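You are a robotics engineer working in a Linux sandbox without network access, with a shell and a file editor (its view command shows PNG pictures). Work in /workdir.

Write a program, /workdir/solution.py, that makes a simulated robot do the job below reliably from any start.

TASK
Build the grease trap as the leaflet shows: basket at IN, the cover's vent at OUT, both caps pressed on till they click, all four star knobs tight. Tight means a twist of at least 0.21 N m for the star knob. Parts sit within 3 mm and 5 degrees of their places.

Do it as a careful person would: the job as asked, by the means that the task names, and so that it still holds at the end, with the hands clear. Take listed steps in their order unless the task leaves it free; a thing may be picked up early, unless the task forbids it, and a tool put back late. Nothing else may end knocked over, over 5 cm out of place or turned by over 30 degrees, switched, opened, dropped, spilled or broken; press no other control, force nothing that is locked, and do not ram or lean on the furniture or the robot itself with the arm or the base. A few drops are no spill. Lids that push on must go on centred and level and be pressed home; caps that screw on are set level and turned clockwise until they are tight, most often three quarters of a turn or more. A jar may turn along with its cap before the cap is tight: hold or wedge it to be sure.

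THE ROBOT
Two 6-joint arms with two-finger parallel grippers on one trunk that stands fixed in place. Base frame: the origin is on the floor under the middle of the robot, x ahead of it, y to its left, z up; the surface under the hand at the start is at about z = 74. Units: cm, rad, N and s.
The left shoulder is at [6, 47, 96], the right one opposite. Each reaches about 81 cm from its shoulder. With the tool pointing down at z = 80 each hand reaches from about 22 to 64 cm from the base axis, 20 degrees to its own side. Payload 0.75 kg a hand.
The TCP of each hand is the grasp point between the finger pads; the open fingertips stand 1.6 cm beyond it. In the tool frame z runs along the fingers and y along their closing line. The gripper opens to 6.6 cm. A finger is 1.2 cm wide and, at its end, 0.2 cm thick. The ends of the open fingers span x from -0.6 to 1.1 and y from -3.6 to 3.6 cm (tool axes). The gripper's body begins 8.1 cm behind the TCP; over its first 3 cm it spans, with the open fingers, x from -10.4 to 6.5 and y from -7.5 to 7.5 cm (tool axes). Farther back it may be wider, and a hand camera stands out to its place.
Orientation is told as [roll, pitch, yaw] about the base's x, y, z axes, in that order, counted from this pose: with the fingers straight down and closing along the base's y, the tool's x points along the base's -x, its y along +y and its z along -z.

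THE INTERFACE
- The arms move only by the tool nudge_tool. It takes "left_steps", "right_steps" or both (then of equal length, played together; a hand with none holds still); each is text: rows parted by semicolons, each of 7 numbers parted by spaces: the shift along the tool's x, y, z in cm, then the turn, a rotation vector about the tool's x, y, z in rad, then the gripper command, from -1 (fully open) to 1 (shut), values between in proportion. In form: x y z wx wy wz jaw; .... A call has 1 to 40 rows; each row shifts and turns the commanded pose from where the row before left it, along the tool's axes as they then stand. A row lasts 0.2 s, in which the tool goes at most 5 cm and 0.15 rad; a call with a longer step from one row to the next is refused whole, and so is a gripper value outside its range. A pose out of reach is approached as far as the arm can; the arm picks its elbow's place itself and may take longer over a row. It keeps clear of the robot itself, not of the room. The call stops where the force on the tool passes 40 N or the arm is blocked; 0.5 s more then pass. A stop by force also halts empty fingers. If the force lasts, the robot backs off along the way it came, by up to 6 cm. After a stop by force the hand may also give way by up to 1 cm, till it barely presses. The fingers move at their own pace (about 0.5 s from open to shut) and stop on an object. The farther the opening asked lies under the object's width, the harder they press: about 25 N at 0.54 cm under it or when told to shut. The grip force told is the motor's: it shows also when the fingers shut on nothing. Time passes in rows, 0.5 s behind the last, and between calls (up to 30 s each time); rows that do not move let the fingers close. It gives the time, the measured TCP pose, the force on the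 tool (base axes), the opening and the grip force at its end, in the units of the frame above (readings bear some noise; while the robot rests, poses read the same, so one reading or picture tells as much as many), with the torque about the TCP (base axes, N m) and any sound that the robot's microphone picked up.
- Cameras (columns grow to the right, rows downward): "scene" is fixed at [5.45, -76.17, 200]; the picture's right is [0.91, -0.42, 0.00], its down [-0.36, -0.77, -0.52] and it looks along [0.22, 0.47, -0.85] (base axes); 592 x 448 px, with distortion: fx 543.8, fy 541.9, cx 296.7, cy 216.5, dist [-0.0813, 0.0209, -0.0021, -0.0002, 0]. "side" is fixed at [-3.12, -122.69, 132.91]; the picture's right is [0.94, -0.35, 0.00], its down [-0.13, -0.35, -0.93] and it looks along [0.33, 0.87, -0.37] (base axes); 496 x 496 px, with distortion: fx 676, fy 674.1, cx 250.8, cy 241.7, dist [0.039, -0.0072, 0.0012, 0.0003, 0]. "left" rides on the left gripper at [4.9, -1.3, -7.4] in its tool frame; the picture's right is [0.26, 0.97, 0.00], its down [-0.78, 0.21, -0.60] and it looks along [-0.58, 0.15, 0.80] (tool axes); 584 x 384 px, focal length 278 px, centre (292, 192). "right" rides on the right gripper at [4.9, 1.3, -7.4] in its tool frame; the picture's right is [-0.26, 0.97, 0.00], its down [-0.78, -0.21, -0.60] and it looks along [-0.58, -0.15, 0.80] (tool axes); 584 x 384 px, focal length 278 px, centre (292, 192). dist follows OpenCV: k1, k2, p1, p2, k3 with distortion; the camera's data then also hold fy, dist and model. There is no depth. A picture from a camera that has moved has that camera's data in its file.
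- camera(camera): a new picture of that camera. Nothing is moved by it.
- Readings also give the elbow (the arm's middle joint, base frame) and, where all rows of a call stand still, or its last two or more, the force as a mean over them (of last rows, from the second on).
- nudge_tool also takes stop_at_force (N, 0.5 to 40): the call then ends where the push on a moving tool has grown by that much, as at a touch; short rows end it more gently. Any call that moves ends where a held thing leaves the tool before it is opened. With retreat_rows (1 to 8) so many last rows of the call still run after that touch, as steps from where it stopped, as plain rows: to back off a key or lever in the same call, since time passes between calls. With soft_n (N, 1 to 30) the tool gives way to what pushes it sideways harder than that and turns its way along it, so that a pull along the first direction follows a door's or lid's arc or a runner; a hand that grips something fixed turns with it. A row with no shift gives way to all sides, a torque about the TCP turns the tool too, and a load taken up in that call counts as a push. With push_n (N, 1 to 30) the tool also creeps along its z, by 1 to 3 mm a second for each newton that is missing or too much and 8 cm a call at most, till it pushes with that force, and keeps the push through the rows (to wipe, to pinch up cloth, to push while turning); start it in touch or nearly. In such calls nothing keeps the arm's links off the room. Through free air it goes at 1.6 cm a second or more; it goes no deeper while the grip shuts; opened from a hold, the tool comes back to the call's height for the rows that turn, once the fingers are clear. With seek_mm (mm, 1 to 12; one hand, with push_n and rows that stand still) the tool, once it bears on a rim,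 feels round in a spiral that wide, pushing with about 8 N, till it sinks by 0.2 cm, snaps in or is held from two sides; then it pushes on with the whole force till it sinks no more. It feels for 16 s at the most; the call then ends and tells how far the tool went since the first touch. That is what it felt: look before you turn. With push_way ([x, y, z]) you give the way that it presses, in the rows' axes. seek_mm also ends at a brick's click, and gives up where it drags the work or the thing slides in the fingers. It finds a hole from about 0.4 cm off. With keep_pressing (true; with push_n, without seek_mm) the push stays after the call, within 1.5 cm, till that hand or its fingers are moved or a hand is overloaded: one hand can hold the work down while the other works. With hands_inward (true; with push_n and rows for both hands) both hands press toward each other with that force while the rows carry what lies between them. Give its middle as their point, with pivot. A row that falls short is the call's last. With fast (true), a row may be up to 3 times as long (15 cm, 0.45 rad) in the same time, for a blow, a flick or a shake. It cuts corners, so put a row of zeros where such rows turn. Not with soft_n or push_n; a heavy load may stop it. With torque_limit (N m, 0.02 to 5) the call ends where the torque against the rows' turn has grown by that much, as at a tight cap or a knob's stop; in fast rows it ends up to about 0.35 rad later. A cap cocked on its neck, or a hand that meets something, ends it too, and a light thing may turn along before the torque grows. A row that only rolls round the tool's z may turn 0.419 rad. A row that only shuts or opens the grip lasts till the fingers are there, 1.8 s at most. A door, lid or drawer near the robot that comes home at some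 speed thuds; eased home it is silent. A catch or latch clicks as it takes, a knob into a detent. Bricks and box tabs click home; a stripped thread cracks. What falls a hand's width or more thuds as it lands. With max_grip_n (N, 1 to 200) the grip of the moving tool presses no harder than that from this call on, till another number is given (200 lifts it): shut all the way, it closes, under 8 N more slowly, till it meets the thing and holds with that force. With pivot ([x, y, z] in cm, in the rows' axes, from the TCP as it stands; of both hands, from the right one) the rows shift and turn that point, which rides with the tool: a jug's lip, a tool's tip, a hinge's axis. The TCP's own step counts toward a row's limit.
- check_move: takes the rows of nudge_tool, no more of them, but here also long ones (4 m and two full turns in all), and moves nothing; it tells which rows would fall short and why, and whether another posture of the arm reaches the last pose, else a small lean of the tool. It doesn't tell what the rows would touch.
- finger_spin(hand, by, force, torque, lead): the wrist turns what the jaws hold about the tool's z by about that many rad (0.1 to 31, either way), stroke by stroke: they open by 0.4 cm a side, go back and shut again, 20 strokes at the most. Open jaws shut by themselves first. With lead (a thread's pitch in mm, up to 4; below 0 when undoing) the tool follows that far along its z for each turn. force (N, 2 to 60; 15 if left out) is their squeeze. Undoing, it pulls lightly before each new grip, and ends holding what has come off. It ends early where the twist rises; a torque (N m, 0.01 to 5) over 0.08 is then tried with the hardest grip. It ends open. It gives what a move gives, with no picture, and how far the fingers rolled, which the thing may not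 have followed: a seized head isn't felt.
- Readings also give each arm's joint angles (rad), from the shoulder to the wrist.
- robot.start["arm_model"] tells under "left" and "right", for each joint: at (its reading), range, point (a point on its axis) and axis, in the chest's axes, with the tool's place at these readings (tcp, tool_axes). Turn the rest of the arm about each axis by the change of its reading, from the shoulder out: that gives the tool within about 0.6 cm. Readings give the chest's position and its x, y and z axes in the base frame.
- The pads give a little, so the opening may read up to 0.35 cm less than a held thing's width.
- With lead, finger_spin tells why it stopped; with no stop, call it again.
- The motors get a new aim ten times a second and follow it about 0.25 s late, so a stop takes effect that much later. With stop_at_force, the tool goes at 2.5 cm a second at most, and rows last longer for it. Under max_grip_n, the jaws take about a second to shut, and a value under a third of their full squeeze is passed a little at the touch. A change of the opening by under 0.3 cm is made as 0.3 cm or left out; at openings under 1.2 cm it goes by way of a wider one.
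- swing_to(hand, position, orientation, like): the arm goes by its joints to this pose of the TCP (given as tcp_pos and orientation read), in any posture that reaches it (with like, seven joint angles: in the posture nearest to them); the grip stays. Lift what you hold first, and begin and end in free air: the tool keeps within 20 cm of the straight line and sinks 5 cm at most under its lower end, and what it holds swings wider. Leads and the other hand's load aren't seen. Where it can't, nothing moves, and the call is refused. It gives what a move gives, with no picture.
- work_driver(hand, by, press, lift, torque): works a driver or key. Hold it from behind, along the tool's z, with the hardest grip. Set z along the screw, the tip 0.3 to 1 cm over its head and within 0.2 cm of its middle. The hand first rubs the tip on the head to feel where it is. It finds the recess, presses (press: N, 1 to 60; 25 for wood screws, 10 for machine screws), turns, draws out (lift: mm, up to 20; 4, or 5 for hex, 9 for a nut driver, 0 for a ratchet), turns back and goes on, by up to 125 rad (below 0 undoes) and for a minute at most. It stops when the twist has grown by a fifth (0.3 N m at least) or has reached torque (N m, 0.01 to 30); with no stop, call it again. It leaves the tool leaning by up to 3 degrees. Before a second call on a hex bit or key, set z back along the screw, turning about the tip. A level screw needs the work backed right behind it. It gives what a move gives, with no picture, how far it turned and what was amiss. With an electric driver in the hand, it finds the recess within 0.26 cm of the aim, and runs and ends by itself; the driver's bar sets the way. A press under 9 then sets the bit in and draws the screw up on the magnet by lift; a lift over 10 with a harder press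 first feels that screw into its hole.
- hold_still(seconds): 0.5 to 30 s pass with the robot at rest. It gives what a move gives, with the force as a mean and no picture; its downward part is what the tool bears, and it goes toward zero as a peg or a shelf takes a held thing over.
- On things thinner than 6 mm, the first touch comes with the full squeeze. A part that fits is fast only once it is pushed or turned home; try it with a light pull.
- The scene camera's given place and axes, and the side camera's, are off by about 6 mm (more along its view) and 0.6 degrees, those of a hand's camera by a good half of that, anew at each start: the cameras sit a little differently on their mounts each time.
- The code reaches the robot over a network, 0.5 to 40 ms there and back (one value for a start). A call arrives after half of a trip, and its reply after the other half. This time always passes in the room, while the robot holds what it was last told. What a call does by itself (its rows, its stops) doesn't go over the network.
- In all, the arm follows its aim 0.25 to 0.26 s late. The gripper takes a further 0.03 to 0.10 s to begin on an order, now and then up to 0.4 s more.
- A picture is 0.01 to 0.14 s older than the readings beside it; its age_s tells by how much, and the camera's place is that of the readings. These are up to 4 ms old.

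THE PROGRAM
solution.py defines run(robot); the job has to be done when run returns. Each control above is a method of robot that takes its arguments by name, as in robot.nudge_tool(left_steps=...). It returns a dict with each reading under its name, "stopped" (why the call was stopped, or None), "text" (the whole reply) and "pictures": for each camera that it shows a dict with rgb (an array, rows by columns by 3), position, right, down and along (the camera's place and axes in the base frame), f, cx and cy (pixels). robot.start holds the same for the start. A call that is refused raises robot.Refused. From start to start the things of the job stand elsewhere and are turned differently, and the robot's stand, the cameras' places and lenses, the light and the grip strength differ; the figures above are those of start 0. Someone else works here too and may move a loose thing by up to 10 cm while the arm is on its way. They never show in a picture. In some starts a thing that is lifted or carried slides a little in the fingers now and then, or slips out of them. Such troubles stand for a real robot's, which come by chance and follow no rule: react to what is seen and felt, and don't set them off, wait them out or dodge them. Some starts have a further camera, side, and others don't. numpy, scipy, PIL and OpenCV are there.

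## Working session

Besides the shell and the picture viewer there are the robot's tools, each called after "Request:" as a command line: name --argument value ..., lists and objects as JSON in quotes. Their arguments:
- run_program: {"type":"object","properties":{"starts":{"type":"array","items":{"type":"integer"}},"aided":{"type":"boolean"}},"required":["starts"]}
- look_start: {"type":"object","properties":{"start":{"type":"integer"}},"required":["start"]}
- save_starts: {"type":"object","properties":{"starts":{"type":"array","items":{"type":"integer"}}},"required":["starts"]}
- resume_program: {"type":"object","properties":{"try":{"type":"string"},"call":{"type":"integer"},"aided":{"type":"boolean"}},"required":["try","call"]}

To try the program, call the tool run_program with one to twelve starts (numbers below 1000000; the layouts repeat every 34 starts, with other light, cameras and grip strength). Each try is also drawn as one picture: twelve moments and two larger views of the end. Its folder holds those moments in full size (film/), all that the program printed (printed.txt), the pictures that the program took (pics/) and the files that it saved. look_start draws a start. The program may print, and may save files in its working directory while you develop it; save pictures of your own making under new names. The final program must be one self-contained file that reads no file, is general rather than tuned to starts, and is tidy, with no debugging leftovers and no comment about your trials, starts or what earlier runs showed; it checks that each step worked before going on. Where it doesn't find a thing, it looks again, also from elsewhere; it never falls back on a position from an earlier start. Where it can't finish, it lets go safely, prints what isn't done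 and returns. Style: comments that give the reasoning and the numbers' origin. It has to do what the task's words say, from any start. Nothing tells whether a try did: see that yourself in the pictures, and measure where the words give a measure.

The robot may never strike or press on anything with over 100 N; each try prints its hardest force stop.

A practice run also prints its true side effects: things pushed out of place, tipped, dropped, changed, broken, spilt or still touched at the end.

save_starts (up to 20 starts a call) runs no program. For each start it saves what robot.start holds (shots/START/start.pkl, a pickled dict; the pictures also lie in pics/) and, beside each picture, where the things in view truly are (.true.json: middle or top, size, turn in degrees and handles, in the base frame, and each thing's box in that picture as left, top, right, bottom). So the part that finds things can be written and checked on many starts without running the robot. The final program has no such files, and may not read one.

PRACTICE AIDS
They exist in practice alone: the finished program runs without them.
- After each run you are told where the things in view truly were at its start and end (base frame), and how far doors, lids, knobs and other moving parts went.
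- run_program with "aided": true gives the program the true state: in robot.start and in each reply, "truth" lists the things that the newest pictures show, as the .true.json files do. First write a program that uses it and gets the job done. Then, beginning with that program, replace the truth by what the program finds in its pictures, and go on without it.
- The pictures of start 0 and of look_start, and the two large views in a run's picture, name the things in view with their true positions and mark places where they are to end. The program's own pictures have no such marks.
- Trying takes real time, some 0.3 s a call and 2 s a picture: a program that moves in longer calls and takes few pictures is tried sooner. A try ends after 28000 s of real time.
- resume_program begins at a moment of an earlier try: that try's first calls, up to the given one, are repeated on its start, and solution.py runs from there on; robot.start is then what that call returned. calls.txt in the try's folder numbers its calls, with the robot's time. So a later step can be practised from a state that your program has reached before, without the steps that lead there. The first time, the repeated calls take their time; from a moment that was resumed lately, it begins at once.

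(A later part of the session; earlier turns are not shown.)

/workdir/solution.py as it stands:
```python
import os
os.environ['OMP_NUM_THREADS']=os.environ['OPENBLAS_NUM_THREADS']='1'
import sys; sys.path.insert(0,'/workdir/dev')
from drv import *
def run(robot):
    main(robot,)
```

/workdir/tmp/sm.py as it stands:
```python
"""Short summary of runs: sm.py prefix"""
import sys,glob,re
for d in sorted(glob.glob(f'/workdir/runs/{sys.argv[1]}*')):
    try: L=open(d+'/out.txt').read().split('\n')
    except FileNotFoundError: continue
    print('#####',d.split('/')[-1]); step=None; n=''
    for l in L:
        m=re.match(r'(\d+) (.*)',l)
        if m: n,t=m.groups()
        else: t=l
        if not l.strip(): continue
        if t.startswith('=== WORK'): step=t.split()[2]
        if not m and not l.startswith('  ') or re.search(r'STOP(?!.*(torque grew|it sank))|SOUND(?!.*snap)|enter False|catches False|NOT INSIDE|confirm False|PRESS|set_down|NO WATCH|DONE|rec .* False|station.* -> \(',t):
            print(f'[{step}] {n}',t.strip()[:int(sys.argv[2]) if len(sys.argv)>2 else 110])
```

```bash
cd /workdir; python tmp/sm.py 053 120 | grep -v "station\|set_down\|DONE" | cut -c1-150; grep -c "station.* -> (" runs/053_*/out.txt | sed 's/.*start//; s/.out.txt//' | tr '\n' ' '; grep -h wrenched runs/053_*/out.txt | awk '{print $3}' | sort -n | tr '\n' ' '
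```

```text
##### 053_start246
##### 053_start247
##### 053_start248
[3] 205 enter False height 12.21 (0.55 0.16 12.21 y-0.5 t1.6) [-4.2 -5.9 11.4]
[12] 827 catches False (-0.01 0.15 1.68 y20.3 t0.6) [ 0.1 -1.6 -4.3] drift [-0.11  0.02]
##### 053_start249
[6] 365 NOT INSIDE
##### 053_start250
[13] 1122 STOP nudge_tool stopped in row 2 (right hand): the force on the tool passed its limit at 45 N (the readings are from aft
[13] 1128 confirm False 0.34 n116 (9.51 0.11 14.24 y60.0 t0.2) E[-0.27 -0.05 -1.21] Y54 T16 | tank (48.81 -3.64 74.45 y-6.2 t0.3) 
[13] 1133 PRESS
##### 053_start251
[10] 502 star knob: the star knob is no longer where it was
[10] 512 rec star knob False (31.51 43.96 73.97 y-2.4 t0.0) E[-3.79 -5.44 -0.03] Y117 T0
##### 053_start252
[10] 627 star knob: the left arm has not got where it was sent
[11] 738 rec star knob False (34.64 40.60 74.38 y140.9 t36.1) E[ 1.17 -0.47 -0.07] Y-90 T34
[11] 744 rec star knob False (34.70 40.64 74.64 y141.0 t38.0) E[ 1.21 -0.43  0.17] Y-90 T34
##### 053_start253
[11] 662 rec star knob False (41.68 30.86 74.79 y5.6 t3.4) E[ 2.24  4.53 -0.01] Y128 T0
##### 053_start254
[1] 132 enter False height 12.33 (0.44 0.31 12.33 y0.1 t1.7) [-5.  -8.5 10.3]
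[2] 180 NOT INSIDE
[3] 226 enter False height 12.37 (0.56 0.18 12.37 y-0.2 t1.8) [-0.3 -1.4 13.2]
[3] 235 enter False height 12.35 (0.45 0.22 12.36 y-0.2 t1.4) [-1.3 -4.6 11.7]
[3] 244 enter False height 12.39 (0.43 0.29 12.39 y-0.0 t1.9) [-1.3 -2.  12.2]
[9] 430 star knob: the star knob is no longer where it was
[9] 441 rec star knob False (36.72 59.52 73.69 y-19.5 t0.0) E[ 7.02  0.92 -0.31] Y66 T0
##### 053_start255
##### 053_start269
[8] 516 confirm False 0.63 n820 (1.01 0.16 12.82 y0.4 t0.1) E[-0.4  -0.36  0.01] Y-2 T0 | tank (47.68 5.33 74.17 y-3.3 t0.0) E[-
[8] 521 confirm False 0.65 n1001 (0.95 0.11 12.84 y0.4 t0.3) E[-0.46 -0.43  0.04] Y-2 T0 | tank (47.68 5.33 74.17 y-3.3 t0.0) E[
[8] 529 confirm False 0.61 n1004 (0.93 0.12 12.85 y0.4 t0.4) E[-0.48 -0.41  0.04] Y-2 T0 | tank (47.68 5.33 74.17 y-3.3 t0.0) E[
[10] 687 STOP nudge_tool stopped in row 5 (left hand): the force on the tool passed its limit at 40 N (the readings are from afte
[10] 687 star knob: the left arm was stopped: stopped in row 5 (left hand): the force on the tool passed its limit at 40 N (the r
[10] 700 rec star knob False (39.76 36.05 74.84 y48.9 t0.0) E[-1.04 -5.15  0.04] Y45 T0
[13] 1127 rec vent cap False (43.94 18.73 74.54 y14.9 t1.5) E[ 0.33 -4.89 -0.26] Y175 T0
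##### 053_start270
246:7 247:2 248:3 249:7 250:7 251:3 252:4 253:4 254:2 255:3 269:8 270:3 0.22 0.23 0.24 0.27 0.29 0.31 0.31 0.31 0.31 0.31 0.32 0.32 0.32 0.32 0.32 0.32 0.32 0.32 0.32 0.33 0.33 0.33 0.33 0.33 0.33 0.33 0.34 0.34 0.34 0.34 0.34 0.34 0.34 0.34 0.34 0.35 0.35 0.35 0.35 0.35 0.35 0.35 0.36 0.36 0.36 0.36 0.36 0.37 0.37 0.37 0.40 
```

```bash
cd /workdir; sed -n '/WORK 13/,$p' runs/053_start250/out.txt | cut -c1-210; echo; awk '$1>=500 && $1<=560' runs/053_start269/out.txt | cut -c1-200;  echo; awk '$1>=668 && $1<=712' runs/053_start269/out.txt | cut -c1-260
```

```text
1016 === WORK 13 vent cap [9.6 0. ]
1016 CK step13 2258s cpu142
1020  rec vent cap True (39.58 10.18 74.63 y-11.3 t21.0) E[-0.17 -0.3   0.17] Y8 T22
1020  station (49.8,-2.2,11) -> (49.5,-3.5,-10)
1025  rec closed tank True (49.74 -2.05 74.39 y10.4 t0.3) E[-0.22 -0.19  0.22] Y11 T0
1026  take right closed tank 59
1030   took 1.6 lean 25 E[-0.15 -0.26  0.21] Y11 T0
1033   release (-0.74 -1.13 -0.12 y-20.3 t0.1) [ 9.  13.6 -0.9] 1.78
1033   ease [ 9.  13.6 -0.9] (49.32 -3.34 90.63 y166.1 t154.8)
1040  rec closed tank True (49.40 -3.21 74.36 y0.9 t0.4) E[-0.2  -0.17  0.19] Y1 T0
1041  take right closed tank 59
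1046   took 1.6 lean 25 E[-0.21 -0.23  0.19] Y1 T0
1048   release (-0.04 -0.00 -0.06 y-10.2 t0.1) [-5.1 -4.8  0. ] 1.72
1048   ease [-5.1 -4.8  0. ] (49.40 -3.23 90.54 y166.5 t155.4)
1055  rec closed tank True (49.47 -3.01 74.35 y-0.4 t0.4) E[-0.22 -0.16  0.18] Y0 T0
1056  take right closed tank 59
1064   took 1.48 lean 24 E[-0.24 -0.22  0.19] Y0 T0
1066   release (-0.22 -0.66 -0.07 y-9.7 t0.4) [-7.4 -8.6 -2.8] 1.56
1066   ease [-7.4 -8.6 -2.8] (49.17 -3.52 90.27 y166.3 t156.1)
1073  rec closed tank True (49.38 -3.45 74.32 y-5.2 t0.5) E[-0.23 -0.19  0.15] Y-5 T0
1073  take left vent cap 46
1080   took 2.72 lean 31 E[-0.16 -0.34  0.14] Y8 T22
1081  set_down (39.97 -6.46 87.57 y60.0 t0.0)
1084   held 0.87 n39 hold [-0.69  0.02  1.8 ] 54 2.72
1086   release (-8.84 -4.15 13.31 y65.2 t0.2) [1.5 0.6 3.7] 2.72
1086   ease [1.5 0.6 3.7] (39.19 -6.19 89.20 y-27.8 t125.5)
1095  rec vent cap True (39.88 -6.68 87.69 y60.0 t3.4) E[-0.32 -0.23  0.19] Y82 T0
1095  take right vent cap 742
1100   took 2.74 lean 49 E[-0.3  -0.09  0.15] Y82 T0
1101  insert right lean 52
1101 CK insert13 2430s cpu157
1102   held 0.73 n41 hold [-1.04  0.02  1.79] 50 2.74
1106   held 0.70 n41 hold [-1.06  0.    1.8 ] 51 2.74
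1107   sight (0.03 -0.35 3.42 y-0.3 t0.2) -> (-0.01 -0.36 3.62 y-1.1 t0.5) E[-0.21 -0.09  0.18] Y78 T2 | tank (49.26 -3.24 74.31 y-5.4 t0.2) E[-0.25 -0.07  0.14] Y-5 T0 [2.2 0.4 2.6]
1109   held 0.80 n41 hold [-1.05  0.01  1.79] 50 2.74
1110   sight (-0.37 -0.21 1.29 y-0.3 t0.3) -> (-0.18 -0.07 1.33 y0.3 t0.7) E[-0.24 -0.18  0.14] Y79 T2 | tank (49.26 -3.30 74.35 y-5.3 t0.0) E[-0.25 -0.09  0.18] Y-5 T0 [2.5 1.6 2.2]
1114   before (-0.01 0.04 1.26 y60.0 t0.2)
1115   preclick [7.3 4.3 5.9] (58.80 -4.45 90.64 y89.1 t128.4)
1122    STOP nudge_tool stopped in row 2 (right hand): the force on the tool passed its limit at 45 N (the readings are from after the stop); the commanded pose is now the measured one
1122   ease [-11.6  -7.3   0.7] (58.65 -4.55 89.06 y91.6 t130.0)
1123   click False [14.5  6.6  4. ] (58.59 -4.58 89.08 y91.1 t129.5)
1123   enter True height -0.84 (-0.09 0.30 -0.84 y60.7 t1.5) [14.5  6.6  4. ]
1123   release (9.51 0.30 12.81 y60.7 t1.5) [14.5  6.6  4. ] 2.56
1123   ease [14.5  6.6  4. ] (58.59 -4.58 89.08 y91.1 t129.5)
1128   confirm False 0.34 n116 (9.51 0.11 14.24 y60.0 t0.2) E[-0.27 -0.05 -1.21] Y54 T16 | tank (48.81 -3.64 74.45 y-6.2 t0.3) E[-0.25 -0.18  0.28] Y-6 T0
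1133   confirm True 0.38 n127 (9.52 0.08 14.15 y60.0 t0.3) E[-0.04 -0.34 -0.5 ] Y54 T16 | tank (48.81 -3.66 74.35 y-6.4 t0.0) E[-0.18 -0.17  0.18] Y-6 T0
1133  PRESS
1137   preclick [-5.  -4.   1.2] (57.80 -4.55 91.33 y-86.3 t149.5)
1139    SOUND heard: snap snap
1139   ease [-4.6 -4.7  9.3] (57.84 -4.49 91.19 y-86.2 t149.7)
1140   click True [5.4 4.9 0. ] (58.19 -4.20 92.34 y-85.6 t148.1)
1143 DONE 2504.4

502   held 0.67 n471 hold [-0.31  1.77  3.06] 8 1.79
502   sight (-0.07 0.47 3.66 y-0.3 t1.5) -> (0.01 0.35 3.44 y0.2 t1.9) E[-0.43 -0.37 -0.06] Y-2 T2 | tank (47.68 5.33 74.17 y-3.3 t0.0) E[-0.42 -0.37  0.07] Y-2 T0 [12.1 -8.3 -2.1]
504   held 0.64 n476 hold [-0.31  1.77  3.06] 8 1.79
504   sight (0.00 -0.14 2.67 y0.3 t0.6) -> (0.00 -0.14 2.67 y0.2 t0.5) E[-0.44 -0.29 -0.04] Y-2 T0 | tank (47.68 5.33 74.17 y-3.3 t0.0) E[-0.42 -0.37  0.07] Y-2 T0 [ 1.5 -1.5 -0.1]
508   before (0.02 -0.05 1.85 y-0.4 t0.2)
509   prepush [ 0.6 -0.4  1.1]
510   push 6 {'seek_mm': 6} False the left tool went since the first touch: [0.52, -0.37, -0.22]
510   enter True height -0.21 (0.68 -0.53 -0.21 y1.4 t1.7) [10.2 -6.   6. ]
511   release (0.67 -0.10 12.65 y0.8 t1.4) [ 7.5 -9.3 -4.2] 1.72
511   ease [ 7.5 -9.3 -4.2] (48.36 5.28 90.36 y173.4 t148.2)
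516   confirm False 0.63 n820 (1.01 0.16 12.82 y0.4 t0.1) E[-0.4  -0.36  0.01] Y-2 T0 | tank (47.68 5.33 74.17 y-3.3 t0.0) E[-1.32 -0.37  0.07] Y-2 T0
521   confirm False 0.65 n1001 (0.95 0.11 12.84 y0.4 t0.3) E[-0.46 -0.43  0.04] Y-2 T0 | tank (47.68 5.33 74.17 y-3.3 t0.0) E[-1.32 -0.37  0.07] Y-2 T0
525  rec cover True (48.67 5.42 86.99 y-2.9 t0.2) E[-0.42 -0.39  0.02] Y-2 T0
529   confirm False 0.61 n1004 (0.93 0.12 12.85 y0.4 t0.4) E[-0.48 -0.41  0.04] Y-2 T0 | tank (47.68 5.33 74.17 y-3.3 t0.0) E[-1.32 -0.37  0.07] Y-2 T0
529  take left cover 7
533   took 1.56 lean 23 E[-0.39 -0.36  0.04] Y-2 T0
534  insert left lean 23
534 CK insert8 1143s cpu111
535   held 0.50 n146 hold [ 1.48 -0.    3.13] -23 1.56
539   held 0.75 n297 hold [1.47 0.02 3.17] -23 1.56
539   sight (-0.04 0.10 4.45 y0.3 t0.1) -> (-0.02 0.12 4.41 y0.0 t0.1) E[-0.43 -0.26 -0.04] Y-2 T0 | tank (48.48 5.42 74.12 y-2.9 t0.0) E[-0.52 -0.28  0.02] Y-2 T0 [ 1.8 -1.6 -5.7]
541   held 0.76 n407 hold [1.46 0.04 3.18] -23 1.56
541   sight (0.09 -0.09 2.40 y-0.6 t0.9) -> (0.11 -0.07 2.39 y-0.5 t0.8) E[-0.44 -0.24  0.04] Y-3 T1 | tank (48.48 5.42 74.12 y-2.9 t0.0) E[-0.52 -0.28  0.02] Y-2 T0 [ 1.3 -2.  -0.1]
545   before (-0.03 0.12 1.87 y0.2 t0.3)
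546   enter True height 0.29 (0.06 0.00 0.29 y0.4 t0.2) [ 1.1 -1.3  0.8]
547   release (0.11 0.03 12.87 y0.3 t0.2) [ 0.9 -2.1  4.9] 1.56
547   ease [ 0.9 -2.1  4.9] (48.69 5.35 90.49 y177.4 t157.0)
552   confirm True 0.57 n766 (-0.00 0.00 12.80 y0.0 t0.0) E[-0.41 -0.28  0.06] Y-2 T0 | tank (48.62 5.39 74.24 y-2.6 t0.1) E[-0.39 -0.3   0.14] Y-2 T0
552 === WORK 9 star knob [-10.    8.9]
552 CK step9 1166s cpu116
556  rec star knob True (46.69 37.35 74.80 y44.8 t0.0) E[-0.21 -0.35  0.  ] Y106 T0
556  station (48.6,5.4,-3) -> None
556  take left star knob 39

671  rec closed tank True (48.44 5.11 74.21 y-2.1 t0.3) E[-0.5  -0.44  0.04] Y-1 T0
672  take left closed tank 29
680   took 1.6 lean 38 E[-0.39 -0.29  0.05] Y-1 T0
683   release (-0.23 -7.03 0.02 y-57.8 t0.6) [-5.7  9.9  0. ] 1.6
683   ease [-5.7  9.9  0. ] (48.09 -1.82 90.44 y127.1 t141.9)
687    STOP nudge_tool stopped in row 5 (left hand): the force on the tool passed its limit at 40 N (the readings are from after the stop); the commanded pose is now the measured one
687   GOFAIL the left arm was stopped: stopped in row 5 (left hand): the force on the tool passed its limit at 40 N (the readings are from after the stop); the commanded pose is now the measured one [ 0.67  0.65  1.19  0.45  0.93 -0.47] [-0.9  -0.35  2.    0. 
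687  RECOVER False
687   ease [-3.7  5.7 -3. ] (48.37 4.74 91.07 y130.4 t148.9)
695  rec closed tank True (48.95 4.80 74.18 y-36.6 t0.3) E[-0.45 -0.31  0.01] Y-36 T0
695 === WORK 10 star knob [-10.   -8.9]
695 CK step10 1506s cpu132
700  rec star knob False (39.76 36.05 74.84 y48.9 t0.0) E[-1.04 -5.15  0.04] Y45 T0
706  rec star knob True (40.45 40.92 74.79 y43.8 t0.0) E[-0.35 -0.28 -0.01] Y45 T0
706  station (48.9,4.8,-37) -> (48.0,-2.0,-60)
710  rec closed tank True (48.84 4.81 74.26 y-36.6 t0.2) E[-0.52 -0.37  0.09] Y-36 T0
711  take left closed tank 5
```

```bash
cd /workdir; awk '$1>=205 && $1<=262' runs/053_start254/out.txt | cut -c1-200; echo; awk '$1>=615 && $1<=640' runs/053_start252/out.txt | cut -c1-330;  awk '$1>=730 && $1<=775' runs/053_start252/out.txt | cut -c1-150
```

```text
212   took 0.31 lean 15 E[0.09 0.24 0.38] Y-90 T0
213  insert right lean 15
213 CK insert3 466s cpu68
214   held 0.72 n75 hold [ 0.99  0.08 12.12] 15 0.3
219   held 0.62 n62 hold [ 0.78 -0.01 12.25] 16 0.3
220   sight (0.09 0.02 15.87 y-0.2 t0.7) -> (0.20 0.13 15.51 y-0.1 t0.6) E[ 0.54  0.22 -0.  ] Y-9 T1 | tank (38.68 2.50 74.19 y-9.5 t0.1) E[0.49 0.21 0.09] Y-9 T0 [1.4 0.7 2.4]
222   held 0.66 n76 hold [ 1.02 -0.03 12.53] 15 0.3
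223   sight (-0.11 0.05 13.82 y-0.3 t5.0) -> (0.05 0.20 13.85 y-0.3 t5.1) E[ 0.45  0.19 -0.02] Y-10 T5 | tank (38.66 2.50 74.15 y-9.6 t0.1) E[0.48 0.21 0.05] Y-9 T0 [5.8 8.7 1.4]
225   before (0.02 0.20 13.81 y0.1 t5.1)
226   enter False height 12.37 (0.56 0.18 12.37 y-0.2 t1.8) [-0.3 -1.4 13.2]
229   held 0.61 n63 hold [ 0.94 -0.05 12.58] 15 0.3
230   sight (-0.02 0.40 13.80 y0.0 t5.5) -> (0.08 0.28 13.76 y0.1 t4.3) E[ 0.44  0.26 -0.01] Y-9 T4 | tank (38.67 2.53 74.15 y-9.6 t0.1) E[0.48 0.24 0.05] Y-9 T0 [ 7.3 10.4  0.5]
234   before (-0.06 0.24 13.80 y-0.3 t5.0)
235   enter False height 12.35 (0.45 0.22 12.36 y-0.2 t1.4) [-1.3 -4.6 11.7]
238   held 0.63 n63 hold [ 0.63 -0.04 12.59] 17 0.3
239   sight (-0.07 0.09 12.92 y-0.2 t4.5) -> (0.10 -0.00 12.86 y-0.2 t3.2) E[ 0.47  0.18 -0.01] Y-10 T3 | tank (38.69 2.52 74.14 y-9.6 t0.1) E[0.5  0.23 0.04] Y-9 T0 [-1.2 -0.4  0. ]
243   before (0.08 0.22 13.61 y0.1 t5.0)
244   enter False height 12.39 (0.43 0.29 12.39 y-0.0 t1.9) [-1.3 -2.  12.2]
247   held 0.61 n65 hold [ 0.3  -0.04 12.6 ] 18 0.3
248   sight (0.14 0.30 13.68 y-0.4 t4.9) -> (0.29 0.18 13.62 y-0.4 t3.4) E[ 0.53  0.22 -0.05] Y-10 T3 | tank (38.68 2.53 74.15 y-9.6 t0.2) E[0.5  0.24 0.05] Y-9 T0 [ 6.9  8.9 -0.2]
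252   before (0.03 0.10 13.70 y0.2 t5.0)
253   enter True height 11.00 (-0.07 -0.09 11.00 y0.1 t0.3) [0.4 1.4 2.1]
254   held 0.60 n66 hold [ 0.2  -0.06 12.56] 19 0.3
255   sight (-0.07 -0.09 11.00 y0.1 t0.3) -> (0.03 0.05 11.02 y0.2 t0.2) E[ 0.54  0.29 -0.02] Y-9 T0 | tank (38.69 2.54 74.17 y-9.6 t0.1) E[0.51 0.35 0.06] Y-9 T0 [0.4 1.4 2.1]
257   release (1.65 -0.07 0.12 y0.1 t0.1) [ 0.7 -0.9  8.6] 0.3
257   ease [ 0.7 -0.9  8.6] (39.66 -1.98 86.12 y80.4 t161.0)
262   confirm True 0.68 n255 (1.88 0.03 0.13 y0.3 t0.7) E[ 0.56  0.06 -0.08] Y-9 T0 | tank (38.67 2.36 74.13 y-10.3 t0.2) E[0.49 0.18 0.03] Y-9 T0
262 === WORK 4 scum plate [4.7 0. ]
262 CK step4 535s cpu70

618   release (2.28 6.98 -0.14 y-121.8 t0.9) [-9.2 -8.   0.2] 1.62
618   ease [-9.2 -8.   0.2] (45.71 -1.94 90.40 y145.6 t148.6)
625  rec closed tank True (46.05 -2.15 74.23 y157.2 t0.3) E[ 0.72 -0.52  0.06] Y158 T0
626  take left closed tank 20
627   GOFAIL the left arm has not got where it was sent [ 0.98  0.68  1.07 -0.37  1.01  0.72] [ 0.99  0.67  1.04 -0.33  1.01  0.71] [-0.94 -0.36  2.04  0.04  1.29 -0.04] 
627  RECOVER False
627   ease [-4.   9.7  4. ] (44.96 0.23 92.46 y156.6 t151.0)
635  rec closed tank True (45.94 -3.63 74.30 y158.8 t0.3) E[ 0.69 -0.48  0.13] Y159 T0
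635 === WORK 10 star knob [-10.    8.9]
635 CK step10 1334s cpu115
635  station (45.9,-3.6,159) -> (45.0,-2.0,130)
639  rec closed tank True (45.91 -3.52 74.26 y159.0 t0.4) E[ 0.71 -0.42  0.09] Y159 T0
640  take right closed tank 91
730    twist 0.43 2.74 q6 -1.87
733    knob (-10.00 8.90 13.26 y17.7 t0.0) [([44.3, -15.0, 88.3], 149.0)] tank (45.28 -2.25 74.31 y130.3 t0.2)
733   wrenched 0.32
734  screwed (-10.00 8.90 13.26 y17.7 t0.0) E[ 0.72 -0.65  0.06] Y149 T0
734 === WORK 11 star knob [10.  -8.9]
734 CK step11 1595s cpu119
738  rec star knob False (34.64 40.60 74.38 y140.9 t36.1) E[ 1.17 -0.47 -0.07] Y-90 T34
744  rec star knob False (34.70 40.64 74.64 y141.0 t38.0) E[ 1.21 -0.43  0.17] Y-90 T34
750  rec star knob True (34.51 40.64 74.37 y30.5 t34.2) E[ 1.06 -0.44 -0.07] Y-90 T34
750  station (45.3,-2.2,130) -> None
750  take left star knob 143
758   took 2.81 lean 10 E[ 1.06 -0.48  0.01] Y-90 T34
759  insert left lean 30
759 CK insert11 1642s cpu127
760   held 0.80 n75 hold [-0.73  0.01  2.03] 31 2.81
765   stud [10.  -8.9] (np.float64(0.23), 28)
766   held 0.81 n77 hold [-0.7  -0.    1.99] 30 2.81
767   sight (0.29 -0.08 2.66 y-0.1 t1.3) -> (0.30 -0.11 2.66 y-0.0 t1.3) E[ 0.85 -0.54  0.07] Y-19 T1 | tank (45.10 -2.19 74.29 y130.2 t0.2) E[ 0.73 -
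769   held 0.78 n78 hold [-0.71 -0.01  1.97] 31 2.81
770   sight (0.06 0.00 2.08 y-0.2 t0.1) -> (0.07 -0.07 2.11 y-0.2 t0.2) E[ 0.84 -0.57  0.14] Y-19 T0 | tank (45.11 -2.19 74.30 y130.2 t0.2) E[ 0.74 -0
773   held 0.78 n78 hold [-0.71 -0.01  1.96] 31 2.81
774   sight (-0.15 -0.10 0.87 y-0.1 t0.4) -> (-0.14 -0.15 0.91 y0.1 t0.5) E[ 0.86 -0.54  0.15] Y-19 T1 | tank (45.11 -2.19 74.31 y130.2 t0.2) E[ 0.74 
```

```bash
cd /workdir; export OMP_NUM_THREADS=1; sed -n 1,94p dev/m5_arm.py; awk '$1>=676 && $1<=692' runs/053_start269/calls.txt | tr '\n' ' '; echo; awk '$1>=614 && $1<=632' runs/053_start252/calls.txt | tr '\n' ' '; grep offsets runs/053_start2{69,52}/out.txt;  awk '$1>=598 && $1<=618' runs/053_start252/out.txt | cut -c1-150
```

```text
from m4_vision import *
from m3_parts import *
# ======================================================================================
# The arms. Lengths and ranges are those of robot.start["arm_model"], the hand's from its pictures.
# ======================================================================================
DOWN = np.diag([-1.0, 1.0, -1.0])               # the tool's axes at orientation [0, 0, 0]
UPPER_ARM, FOREARM, HAND, KINK = 30.58, 30.0, 20.0, 0.1958
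# The joints: waist, shoulder, elbow, forearm roll, wrist pitch, hand roll. The limits keep clear of the stops,
# of the stretched elbow and of the straight wrist, where small moves of the tool need large ones of the joints.
LOWEST = np.array([-2.0, -1.6, KINK + 0.40, -2.3, 0.22, -2.92])
HIGHEST = np.array([2.4, 1.14, 2.85, 2.3, 2.08, 2.92])
# Friction holds each joint this far (rad) behind its aim, as seen in slow moves to and fro.
PLAY = np.array([5.0, 11.8, 6.8, 2.3, 2.0, 4.5]) / 1000
STIFFNESS = np.array([100, 240, 200, 30, 110, 20])      # N m per rad, as seen in pressing on a board
OPEN = 6.6


def chain(side, q):
    """The tool's pose, and a point on and the way of each joint's axis; side is 1 for right, -1 for left."""
    waist = rot(Z * side * q[0])
    shoulder = np.array([6, -47 * side, 96.0])
    elbow = shoulder + waist @ [UPPER_ARM * np.sin(q[1] + KINK), 0, UPPER_ARM * np.cos(q[1] + KINK)]
    forearm = waist @ rot(Y * (q[1] + q[2])) @ rot(Z * side * q[3])
    wrist = elbow + FOREARM * forearm[:, 2]
    hand = forearm @ rot(Y * q[4]) @ rot(Z * side * q[5])
    axes = [side * Z, waist[:, 1], waist[:, 1], side * forearm[:, 2], forearm[:, 1], side * hand[:, 2]]
    return (frame(hand, wrist + HAND * hand[:, 2]), np.array([shoulder, shoulder, elbow, wrist, wrist, wrist]),
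            np.array(axes))


def angles(side, T):
    """Joint angles, elbow up, for tool poses (..., 4, 4); beyond reach the elbow comes out straight."""
    wrist = T[..., :3, 3] - HAND * T[..., :3, 2] - [6, -47 * side, 96]
    length = np.linalg.norm(wrist, axis=-1)
    waist = np.arctan2(wrist[..., 1], wrist[..., 0])
    lean = np.arctan2(np.hypot(wrist[..., 0], wrist[..., 1]), wrist[..., 2])
    upper, fore = (np.arccos(np.clip((a * a + length ** 2 - b * b) / (2 * a * length), -1, 1))
                   for a, b in ((UPPER_ARM, FOREARM), (FOREARM, UPPER_ARM)))
    c, s = np.cos(waist)[..., None], np.sin(waist)[..., None]
    out, across, up = c * T[..., 0, :3] + s * T[..., 1, :3], c * T[..., 1, :3] - s * T[..., 0, :3], T[..., 2, :3]
    c, s = np.cos(lean + fore)[..., None], np.sin(lean + fore)[..., None]
    under, along = c * out - s * up, s * out + c * up
    return np.stack([side * waist, lean - upper - KINK, upper + fore + KINK,
                     side * np.arctan2(across[..., 2], under[..., 2]), np.arccos(np.clip(along[..., 2], -1, 1)),
                     side * np.arctan2(along[..., 1], -along[..., 0])], -1)


def finger_outline(side, opening, z, x0, x1, inner, outer):
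    return [(x, side * (opening / 2 + y), z) for x, y in ((x1, inner), (x1, outer), (x0, outer), (x0, inner))]


# Cross sections of a finger: z, x from and to, and its inner and outer face counted from the pad.
FINGER = ((1.59, -0.03, 0.98, 0, 0.11), (-3.0, -1.7, 1.85, 0.457, 2.24), (-4.3, -2.3, 2.4, 0.55, 2.95),
          (-6.6, -2.65, 2.65, 0.7, 2.95))


def finger_solids(opening):
    return [Solid(finger_outline(s, opening, *a), finger_outline(s, opening, *b), drawn=False)
            for s in BOTH for a, b in zip(FINGER, FINGER[1:])]


def finger_tips(opening):
    """The tapered ends of the fingers, by which a hand's camera finds its own place on the hand."""
    solids = finger_solids(opening)[::3]
    return Shape(solids, 0.15, [line for s in solids for line in (*zip(*s.ends), s.ends[0][[0, 3]])])


def finger_balls():
    """The shut fingers as balls (x, y, z, radius), as wide at their ends as the pads are."""
    balls, z = [], 1.5
    sections = np.array(FINGER)[::-1].T
    while z > -7.5:
        x0, x1, inner, outer = (np.interp(z, sections[0], column) for column in sections[1:])
        x0, x1, r = min(x0, -0.6), max(x1, 1.1), max(outer - inner, 0.2) / 2
        balls += [(x, s * (inner + r), z, r) for s in BOTH
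                  for x in np.linspace(x0 + r, x1 - r, int((x1 - x0) / max(2 * r, 0.45)) + 1)]
        z -= max(1.5 * r, 0.35)
    return np.array(balls)


FINGER_BALLS = finger_balls()
# Behind the fingers: their rail, the camera, the bracket opposite it, and the wrist.
BODY_BALLS = np.array([(x, y, -10.0, 2.1) for x in (-1.3, 1.3) for y in np.linspace(-5.6, 5.6, 5)]
                      + [(4.7, y, z, 2.1) for y in (-1.5, 1.5) for z in (-8.4, -11.0)]
                      + [(x, y, -11.0, 2.9) for x in (-7.7, -4.5) for y in (-2.2, 2.2)] + [(-8, 0, -14, 3.3)]
                      + [(0, 0, z, 4.0) for z in (-13.5, -17.0, -20.5)])


def hand_balls(opening):
    return np.vstack([FINGER_BALLS + np.outer(np.sign(FINGER_BALLS[:, 1]), [0, opening / 2, 0, 0]), BODY_BALLS])


def placed(balls, poses):
    """Balls at each of these poses: (..., balls, 4)."""
676 1469.4 s nudge_tool 677 1470.4 s nudge_tool 678 1471.3 s nudge_tool 679 1472.8 s nudge_tool 680 1474.0 s nudge_tool 681 1479.5 s nudge_tool 682 1481.0 s nudge_tool 683 1482.6 s nudge_tool 684 1484.1 s nudge_tool 685 1485.2 s nudge_tool 686 1486.9 s nudge_tool 687 1489.2 s nudge_tool 688 1490.7 s nudge_tool 689 1491.8 s nudge_tool 690 1493.6 s nudge_tool 691 1498.9 s nudge_tool 692 1504.1 s nudge_tool 
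614 1282.8 s nudge_tool 615 1291.3 s nudge_tool 616 1292.9 s nudge_tool 617 1293.8 s nudge_tool 618 1294.7 s nudge_tool 619 1295.7 s nudge_tool 620 1296.9 s nudge_tool 621 1298.8 s nudge_tool 622 1302.5 s nudge_tool 623 1302.5 s camera 624 1305.1 s nudge_tool 625 1305.1 s camera 626 1310.7 s nudge_tool 627 1316.5 s nudge_tool 628 1318.4 s nudge_tool 629 1319.5 s nudge_tool 630 1321.4 s nudge_tool 631 1327.0 s nudge_tool 632 1331.9 s nudge_tool runs/053_start269/out.txt:55 offsets [-0.42 -0.22  0.38  2.37  0.    3.33] [-0.79 -0.05  0.33  0.52  2.54  1.45]
runs/053_start252/out.txt:52 offsets [-0.1  -0.04  0.11  2.25 -3.68 -0.32] [ 0.01 -0.06  0.36 -1.9  -0.96 -3.3 ]
602   confirm True 0.66 n256 (-10.07 8.78 13.94 y145.7 t0.6) E[ 0.95 -0.55 -0.02] Y-61 T0 | tank (38.60 -0.00 74.12 y-87.3 t0.2) E[ 0.72 -0.35 -0.05] 
602  station (38.6,-0.0,-87) -> (45.0,-2.0,130)
607  rec closed tank True (38.65 -0.12 74.28 y-87.0 t0.2) E[ 0.7  -0.43  0.11] Y-87 T0
608  take right closed tank 46
614   took 1.58 lean 32 E[ 0.68 -0.59  0.03] Y-87 T0
618   release (2.28 6.98 -0.14 y-121.8 t0.9) [-9.2 -8.   0.2] 1.62
618   ease [-9.2 -8.   0.2] (45.71 -1.94 90.40 y145.6 t148.6)
```

```bash
cd /workdir; ls; wc -l dev/*.py; cat tmp/build.py
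```

```text
dev
pics
runs
shots
solution.py
start0
tmp
    96 dev/base.py
    90 dev/dbg.py
   142 dev/drv.py
    20 dev/lab.py
   103 dev/m1_geom.py
   123 dev/m2_shape.py
   118 dev/m3_parts.py
   210 dev/m4_vision.py
   301 dev/m5_arm.py
   101 dev/m6_calib.py
   194 dev/m7_find.py
   356 dev/m8_world.py
   243 dev/m9_plan.py
   166 dev/ma_station.py
   122 dev/mb_handle.py
   348 dev/mc_insert.py
   138 dev/md_knob.py
   161 dev/me_main.py
    26 dev/offline.py
    42 dev/parfit.py
   159 dev/parts0.py
    16 dev/replay.py
    43 dev/rp.py
    24 dev/show.py
  3342 total
import glob,re
out=[open('/workdir/dev/head.txt').read()]
for p in sorted(glob.glob('/workdir/dev/m[0-9a-z]_*.py')):
    s=re.sub(r'^from m\w_\w+ import \*\n','',open(p).read(),flags=re.M)
    out.append(s.strip('\n')+'\n\n\n')
open('/workdir/solution.py','w').write(''.join(out).rstrip('\n')+'\n')
```

```bash
cd /workdir; cat dev/mb_handle.py
```

```text
from ma_station import *
# ======================================================================================
# Handling: locating a thing closely, taking it, drawing it along and setting it down.
# ======================================================================================
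SEEN = 0.36                                     # right fits find 0.42 to 0.8 of the edges, wrong ones under 0.3
TANK_SEEN = 0.31                                # many of the tank's edges lie in its shade


class Handler(Stations):
    def free_arms(self):
        return [arm for arm in self.arms if not arm.held]

    def close_views(self, thing):
        """Two pictures of where a thing should be, 30 degrees apart, from as near as shows all of it."""
        spot = thing.middle
        arm = min(self.free_arms(), key=lambda arm: norm(spot - arm.shoulder))
        distance = min(15 + 1.5 * thing.shape.radius, 35)
        self.make_way(arm, spot)
        first = self.look_down(arm, spot, distance, thing)
        return [first, self.look_down(arm, spot, distance, thing, first)]

    def floors(self, thing):
        """The heights at which a thing may lie."""
        on_cover = self.tank.name == "closed tank" and thing is not self.tank
        return [LYING] + [self.tank.pose[2, 3] + RIM + LID] * on_cover

    def besides(self, thing):
        """The things that stay where they are if this one is moved."""
        return self.others(thing, *(other for other in self.things if thing is self.tank and other.seat is not None))

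    def recognise(self, thing, views, hint):
        """Set a thing's pose from pictures that show it about where the hint says. False if they do not."""
        near, small = apply(hint, thing.shape.middle), thing.shape.radius < 3
        found = fit(thing.shape, hint, spread(0.5, 0.4, 2, 3), views, self.others(thing))
        others, floor = self.besides(thing), min(self.floors(thing), key=lambda floor: abs(floor - near[2]))
        if not found or found.share < 0.45 or small:        # small things fit almost anywhere, and either way up
            found = (find(thing.kind, views, others, near, hint, floor)
                     or find(thing.kind, views[::-1], others, near, None, floor) or found)
        if not found or found.share < (0.55 if small else TANK_SEEN if thing is self.tank else SEEN):
            return False
        # What lies about level does so exactly, unless the pictures clearly say otherwise.
        if tilt_of(found.pose) < 12 * DEG:
            loose, upright = (fit(thing.shape, T, spread(0.3, 0.3, tilt, 5), views, others) for T, tilt in (
                (found.pose, 3), (flat(*found.pose[:3, 3], yaw_of(found.pose)), 0.2)))
            found = upright if upright and loose and upright.score > 0.85 * loose.score else found
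        self.set_pose(thing, found.pose)
        return True

    def locate(self, thing):
        """Look at a thing where it should be; if it is not there, search the table from there outward."""
        if self.recognise(thing, self.close_views(thing), thing.pose):
            return
        last = thing.pose
        for view in self.sweep(self.free_arms(), thing.middle):
            for floor in self.floors(thing):
                found = find(thing.kind, [view], self.besides(thing), floor=floor)
                if found:
                    self.set_pose(thing, found.pose)
                    if self.recognise(thing, self.close_views(thing), thing.pose):
                        return
                    self.set_pose(thing, last)
        raise Setback(f"the {thing.name} is nowhere to be seen")

    def take(self, arm, thing, grasp):
        """Close the fingers on a thing, after a last look from just behind the grasp."""
        grasps = GRASPS[thing.name]
        grip, width = grasps.poses[grasp], grasps.widths[grasp]
        thing.misses.append(grasp)              # till it has worked
        self.make_way(arm, thing.middle)
        arm.jaw = grasps.openings[grasp]
        self.go(arm, thing.pose @ grip @ shift(-BACK * Z))
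        found = fit(thing.shape, thing.pose, spread(0.2, 0.06, 0.5, 1.5), [self.picture(arm)], self.others(thing))
        if not found or found.share < 0.3:      # from so near a dark part shows few of its edges
            raise Setback(f"the {thing.name} is no longer where it was")
        if thing is self.tank:
            self.set_tank(found.pose)
        else:
            thing.pose = found.pose
        tool = thing.pose @ grip
        arrived = arm.move(tool @ shift(-3.2 * Z), tool, pace=1.3)
        if arrived:
            arm.settle(tool, 0.12)
            arm.grip(0.0)
        if not arrived or not max(width - 0.45, 0.12) < arm.opening < width + 0.45:
            opening = arm.opening
            self.release(arm)
            raise Setback(f"the fingers missed the {thing.name}: they stand {opening:.1f} cm apart")
        thing.misses.pop()
        arm.held, arm.hold, arm.width, thing.seat = thing, inv(arm.tool) @ thing.pose, arm.opening, None
        arm.hold[1, 3] -= apply(arm.hold, grip[:3, 3])[1]           # the fingers draw it to their middle

    def lift(self, arm):
        """Raise the held thing till it is free, as far as the arm reaches."""
        if not arm.move_toward(shift(self.rise_for(arm.held) * Z) @ arm.tool, pace=1.3) or not arm.still_holds():
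            raise Setback(f"the {arm.held.name} did not come up")

    def release(self, arm):
        """Open the fingers by 0.7 cm a side, or by twice that if there is room, and draw them back."""
        arm.ease()
        thing, others, arm.held = arm.held, self.others(), None
        if thing:
            self.set_pose(thing, level(thing.pose, STAND) if thing is self.tank else thing.pose)
        narrow, wide = np.minimum(arm.opening + np.array([1.4, 2.8]), OPEN)
        arm.grip(wide if self.gaps(placed(hand_balls(wide), arm.tool), others).min() > 0.4 else narrow)
        arm.move_toward(arm.tool @ shift(-BACK * Z), pace=1.5)

    def drag(self, goal):
        """Draw the tank to a station by a wall or the cover's handle, with as many grasps as that needs."""
        tank = self.tank
        for hauls in range(0 if goal is None else 9):
            self.locate(tank)
            if haul(place_of(tank.pose), goal) < max(1.5, hauls) or hauls == 8:
                return
            places = self.way_to(goal)
            arm, grasp, count = self.best_pinch(places)
            self.go(self.other(arm), PARKED)
            self.take(arm, tank, grasp)
            poses = shift((tank.pose[2, 3] - STAND) * Z) @ level_poses(places[1:count])
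            tools = poses @ inv(level(tank.pose, tank.pose[2, 3])) @ arm.tool
            if arm.follow(arm.joints(tools), pace=1.5):
                arm.settle(tools[-1], 0.3)
            self.release(arm)
```

```bash
cd /workdir; cat dev/me_main.py
```

```text
from md_knob import *
# ======================================================================================
# The job.
# ======================================================================================
TRIES = 9


class Builder(Inserter):
    def __init__(self, robot):
        super().__init__(robot)
        self.todo = list(STEPS)
        self.part = self.source = None          # the part of the step in hand, and where it was taken from
        self.doubts_cover = False               # whether the tank has been drawn by the loose cover

    def check(self, thing, step):
        """See how a part stands; one that is about its seat is measured against the tank."""
        def is_built_in():
            if thing.seat is not None and self.nearest_seat(thing, step)[1] < 1.5:
                self.confirm(thing, step, self.close_views(thing))
            return thing.built_in

        if not is_built_in():
            self.locate(thing)
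            is_built_in()

    def tank_is_hidden(self):
        """Under a cover that lies on it but is not in place, the tank can be neither seen nor pinched."""
        return any(cover.seat is not None for cover in self.named("cover"))

    def bring_tank(self, thing, test):
        """Draw the tank to where the step in hand can be done."""
        goal = self.station_for(thing, self.todo, test)
        self.doubts_cover = goal is not None and self.cover_is_loose() and not thing.built_in
        self.drag(goal)
        if self.doubts_cover:
            raise Setback("the loose cover has to be checked again")

    def reopen(self):
        """Go back to the cover's step, which begins with a look at how the cover lies."""
        self.part, self.source, self.doubts_cover = self.pieces.pop(), None, False
        self.part.built_in = False
        self.things.append(self.part)
        self.join_pieces()
        self.set_tank(level(self.tank.pose @ COVER.seat, STAND))
        self.todo.insert(0, COVER)

    def work(self, step):
        """Go on with a step from wherever it stands."""
        self.part = thing = self.part or self.choose(step)
        for lap in range(6):
            arm = next((arm for arm in self.arms if arm.held), None)
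            if not arm and not thing.built_in:
                self.check(thing, step)
            if thing.built_in:
                if step in KNOBS:
                    self.bring_tank(thing, lambda: stroke_range(self, thing))
                    Screwing(self, thing).finish()
                elif step.name.endswith("cap") and not thing.clicked:
                    self.press(thing)
                return self.absorb(thing)
            if arm:
                margins = [arm.margin(np.array([T, shift(step.clear * Z) @ T]) @ way @ inv(arm.hold)).min()
                           for T in self.tank.pose @ step.seats for way in step.turns]
                self.insert(arm, step, step.seats[np.argmax(np.reshape(margins, (len(step.seats), -1)).min(1))])
                continue
            if lap == 0 and not self.tank_is_hidden():      # later the part lies so as to suit the tank as it stands
                self.bring_tank(thing, lambda: self.plan(thing, step))
            arm, grasp, pose, final = self.plan(thing, step)
            self.take(arm, thing, grasp)
            self.source = thing.pose
            self.lift(arm)
            if final:
                self.insert(arm, step, min(step.seats, key=lambda seat: norm(self.tank.pose @ seat - pose)))
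            else:
                self.set_down(arm, pose)
        raise Setback(f"the {thing.name} keeps being set down")

    def recover(self, put_back):
        """After a setback: get the hands free of the things, and see where the tank now is."""
        for arm in self.arms:
            thing = arm.held
            if thing is self.tank or thing and not arm.still_holds():
                self.release(arm)
                if thing is not self.tank:
                    self.set_pose(thing, self.fallen(thing))
            elif thing:
                self.fit_held(arm, self.picture(arm))
                if self.nearest_seat(thing, self.todo[0])[1] < 0:
                    self.release(arm)
                    thing.clicked = arm.clicked
                    continue
                if thing.name == "star knob":
                    self.turn_back(arm)
                self.lift(arm)
                place = self.place_near(arm, self.source)
                self.go(arm, shift(4 * Z) @ place @ inv(arm.hold))
                if put_back:
                    self.set_down(arm, place)
            elif self.room(arm, [arm.q])[0] < 1.0:
                self.release(arm)
        if not self.tank_is_hidden():
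            self.locate(self.tank)
        if self.doubts_cover:
            self.reopen()

    def fallen(self, thing):
        """Where a thing comes to rest if it falls straight down."""
        poses = np.array([shift(-cm * Z) @ thing.pose for cm in np.arange(0, 50, 0.2)])
        gaps = self.gaps(placed(thing.kind.balls, poses), self.others(thing)).min(1)
        return poses[max(np.argmax(gaps < min(gaps[0], 0) - 0.25) - 2, 0)]

    def prepare(self):
        """Find the kit and rate the stations; if anything is amiss, begin anew."""
        for _ in range(3):
            try:
                self.look_round()
                return self.rate_stations()
            except MISHAPS as mishap:
                print(f"looking round: {mishap}")
                self.withdraw()
        raise Setback("the kit is not made out")

    def build(self):
        setbacks = dict.fromkeys(STEPS, 0)
        while self.todo:
            step = self.todo[0]
            try:
                if setbacks[step]:
                    self.recover(put_back=setbacks[step] % 2 == 0)
                self.work(self.todo[0])
                self.todo, self.part, self.source = self.todo[1:], None, None
                if self.todo and self.todo[0] in KNOBS:             # the leaflet leaves their order free
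                    self.todo[:-1] = self.in_handy_order(self.todo[:-1])
            except MISHAPS as mishap:
                print(f"{step.name}: {mishap}")
                setbacks[step] += 1
                if setbacks[step] == TRIES:
                    raise Setback(f"{TRIES} tries were in vain") from None

    def withdraw(self):
        """Put back what is still in a hand, and take both hands clear."""
        for arm in self.arms:
            for _ in range(3):
                try:
                    if arm.held:
                        self.recover(put_back=True)
                    self.go(arm, PARKED)
                    break
                except MISHAPS as mishap:
                    print(f"withdrawing the {arm.name} arm: {mishap}")


def run(robot):
    builder = Builder(robot)
    try:
        builder.prepare()
        builder.build()
        print("The grease trap is built.")
    except Setback as setback:
        print(f"Given up: {setback}. Not done: {', '.join(step.name for step in builder.todo)}.")
    builder.withdraw()
```

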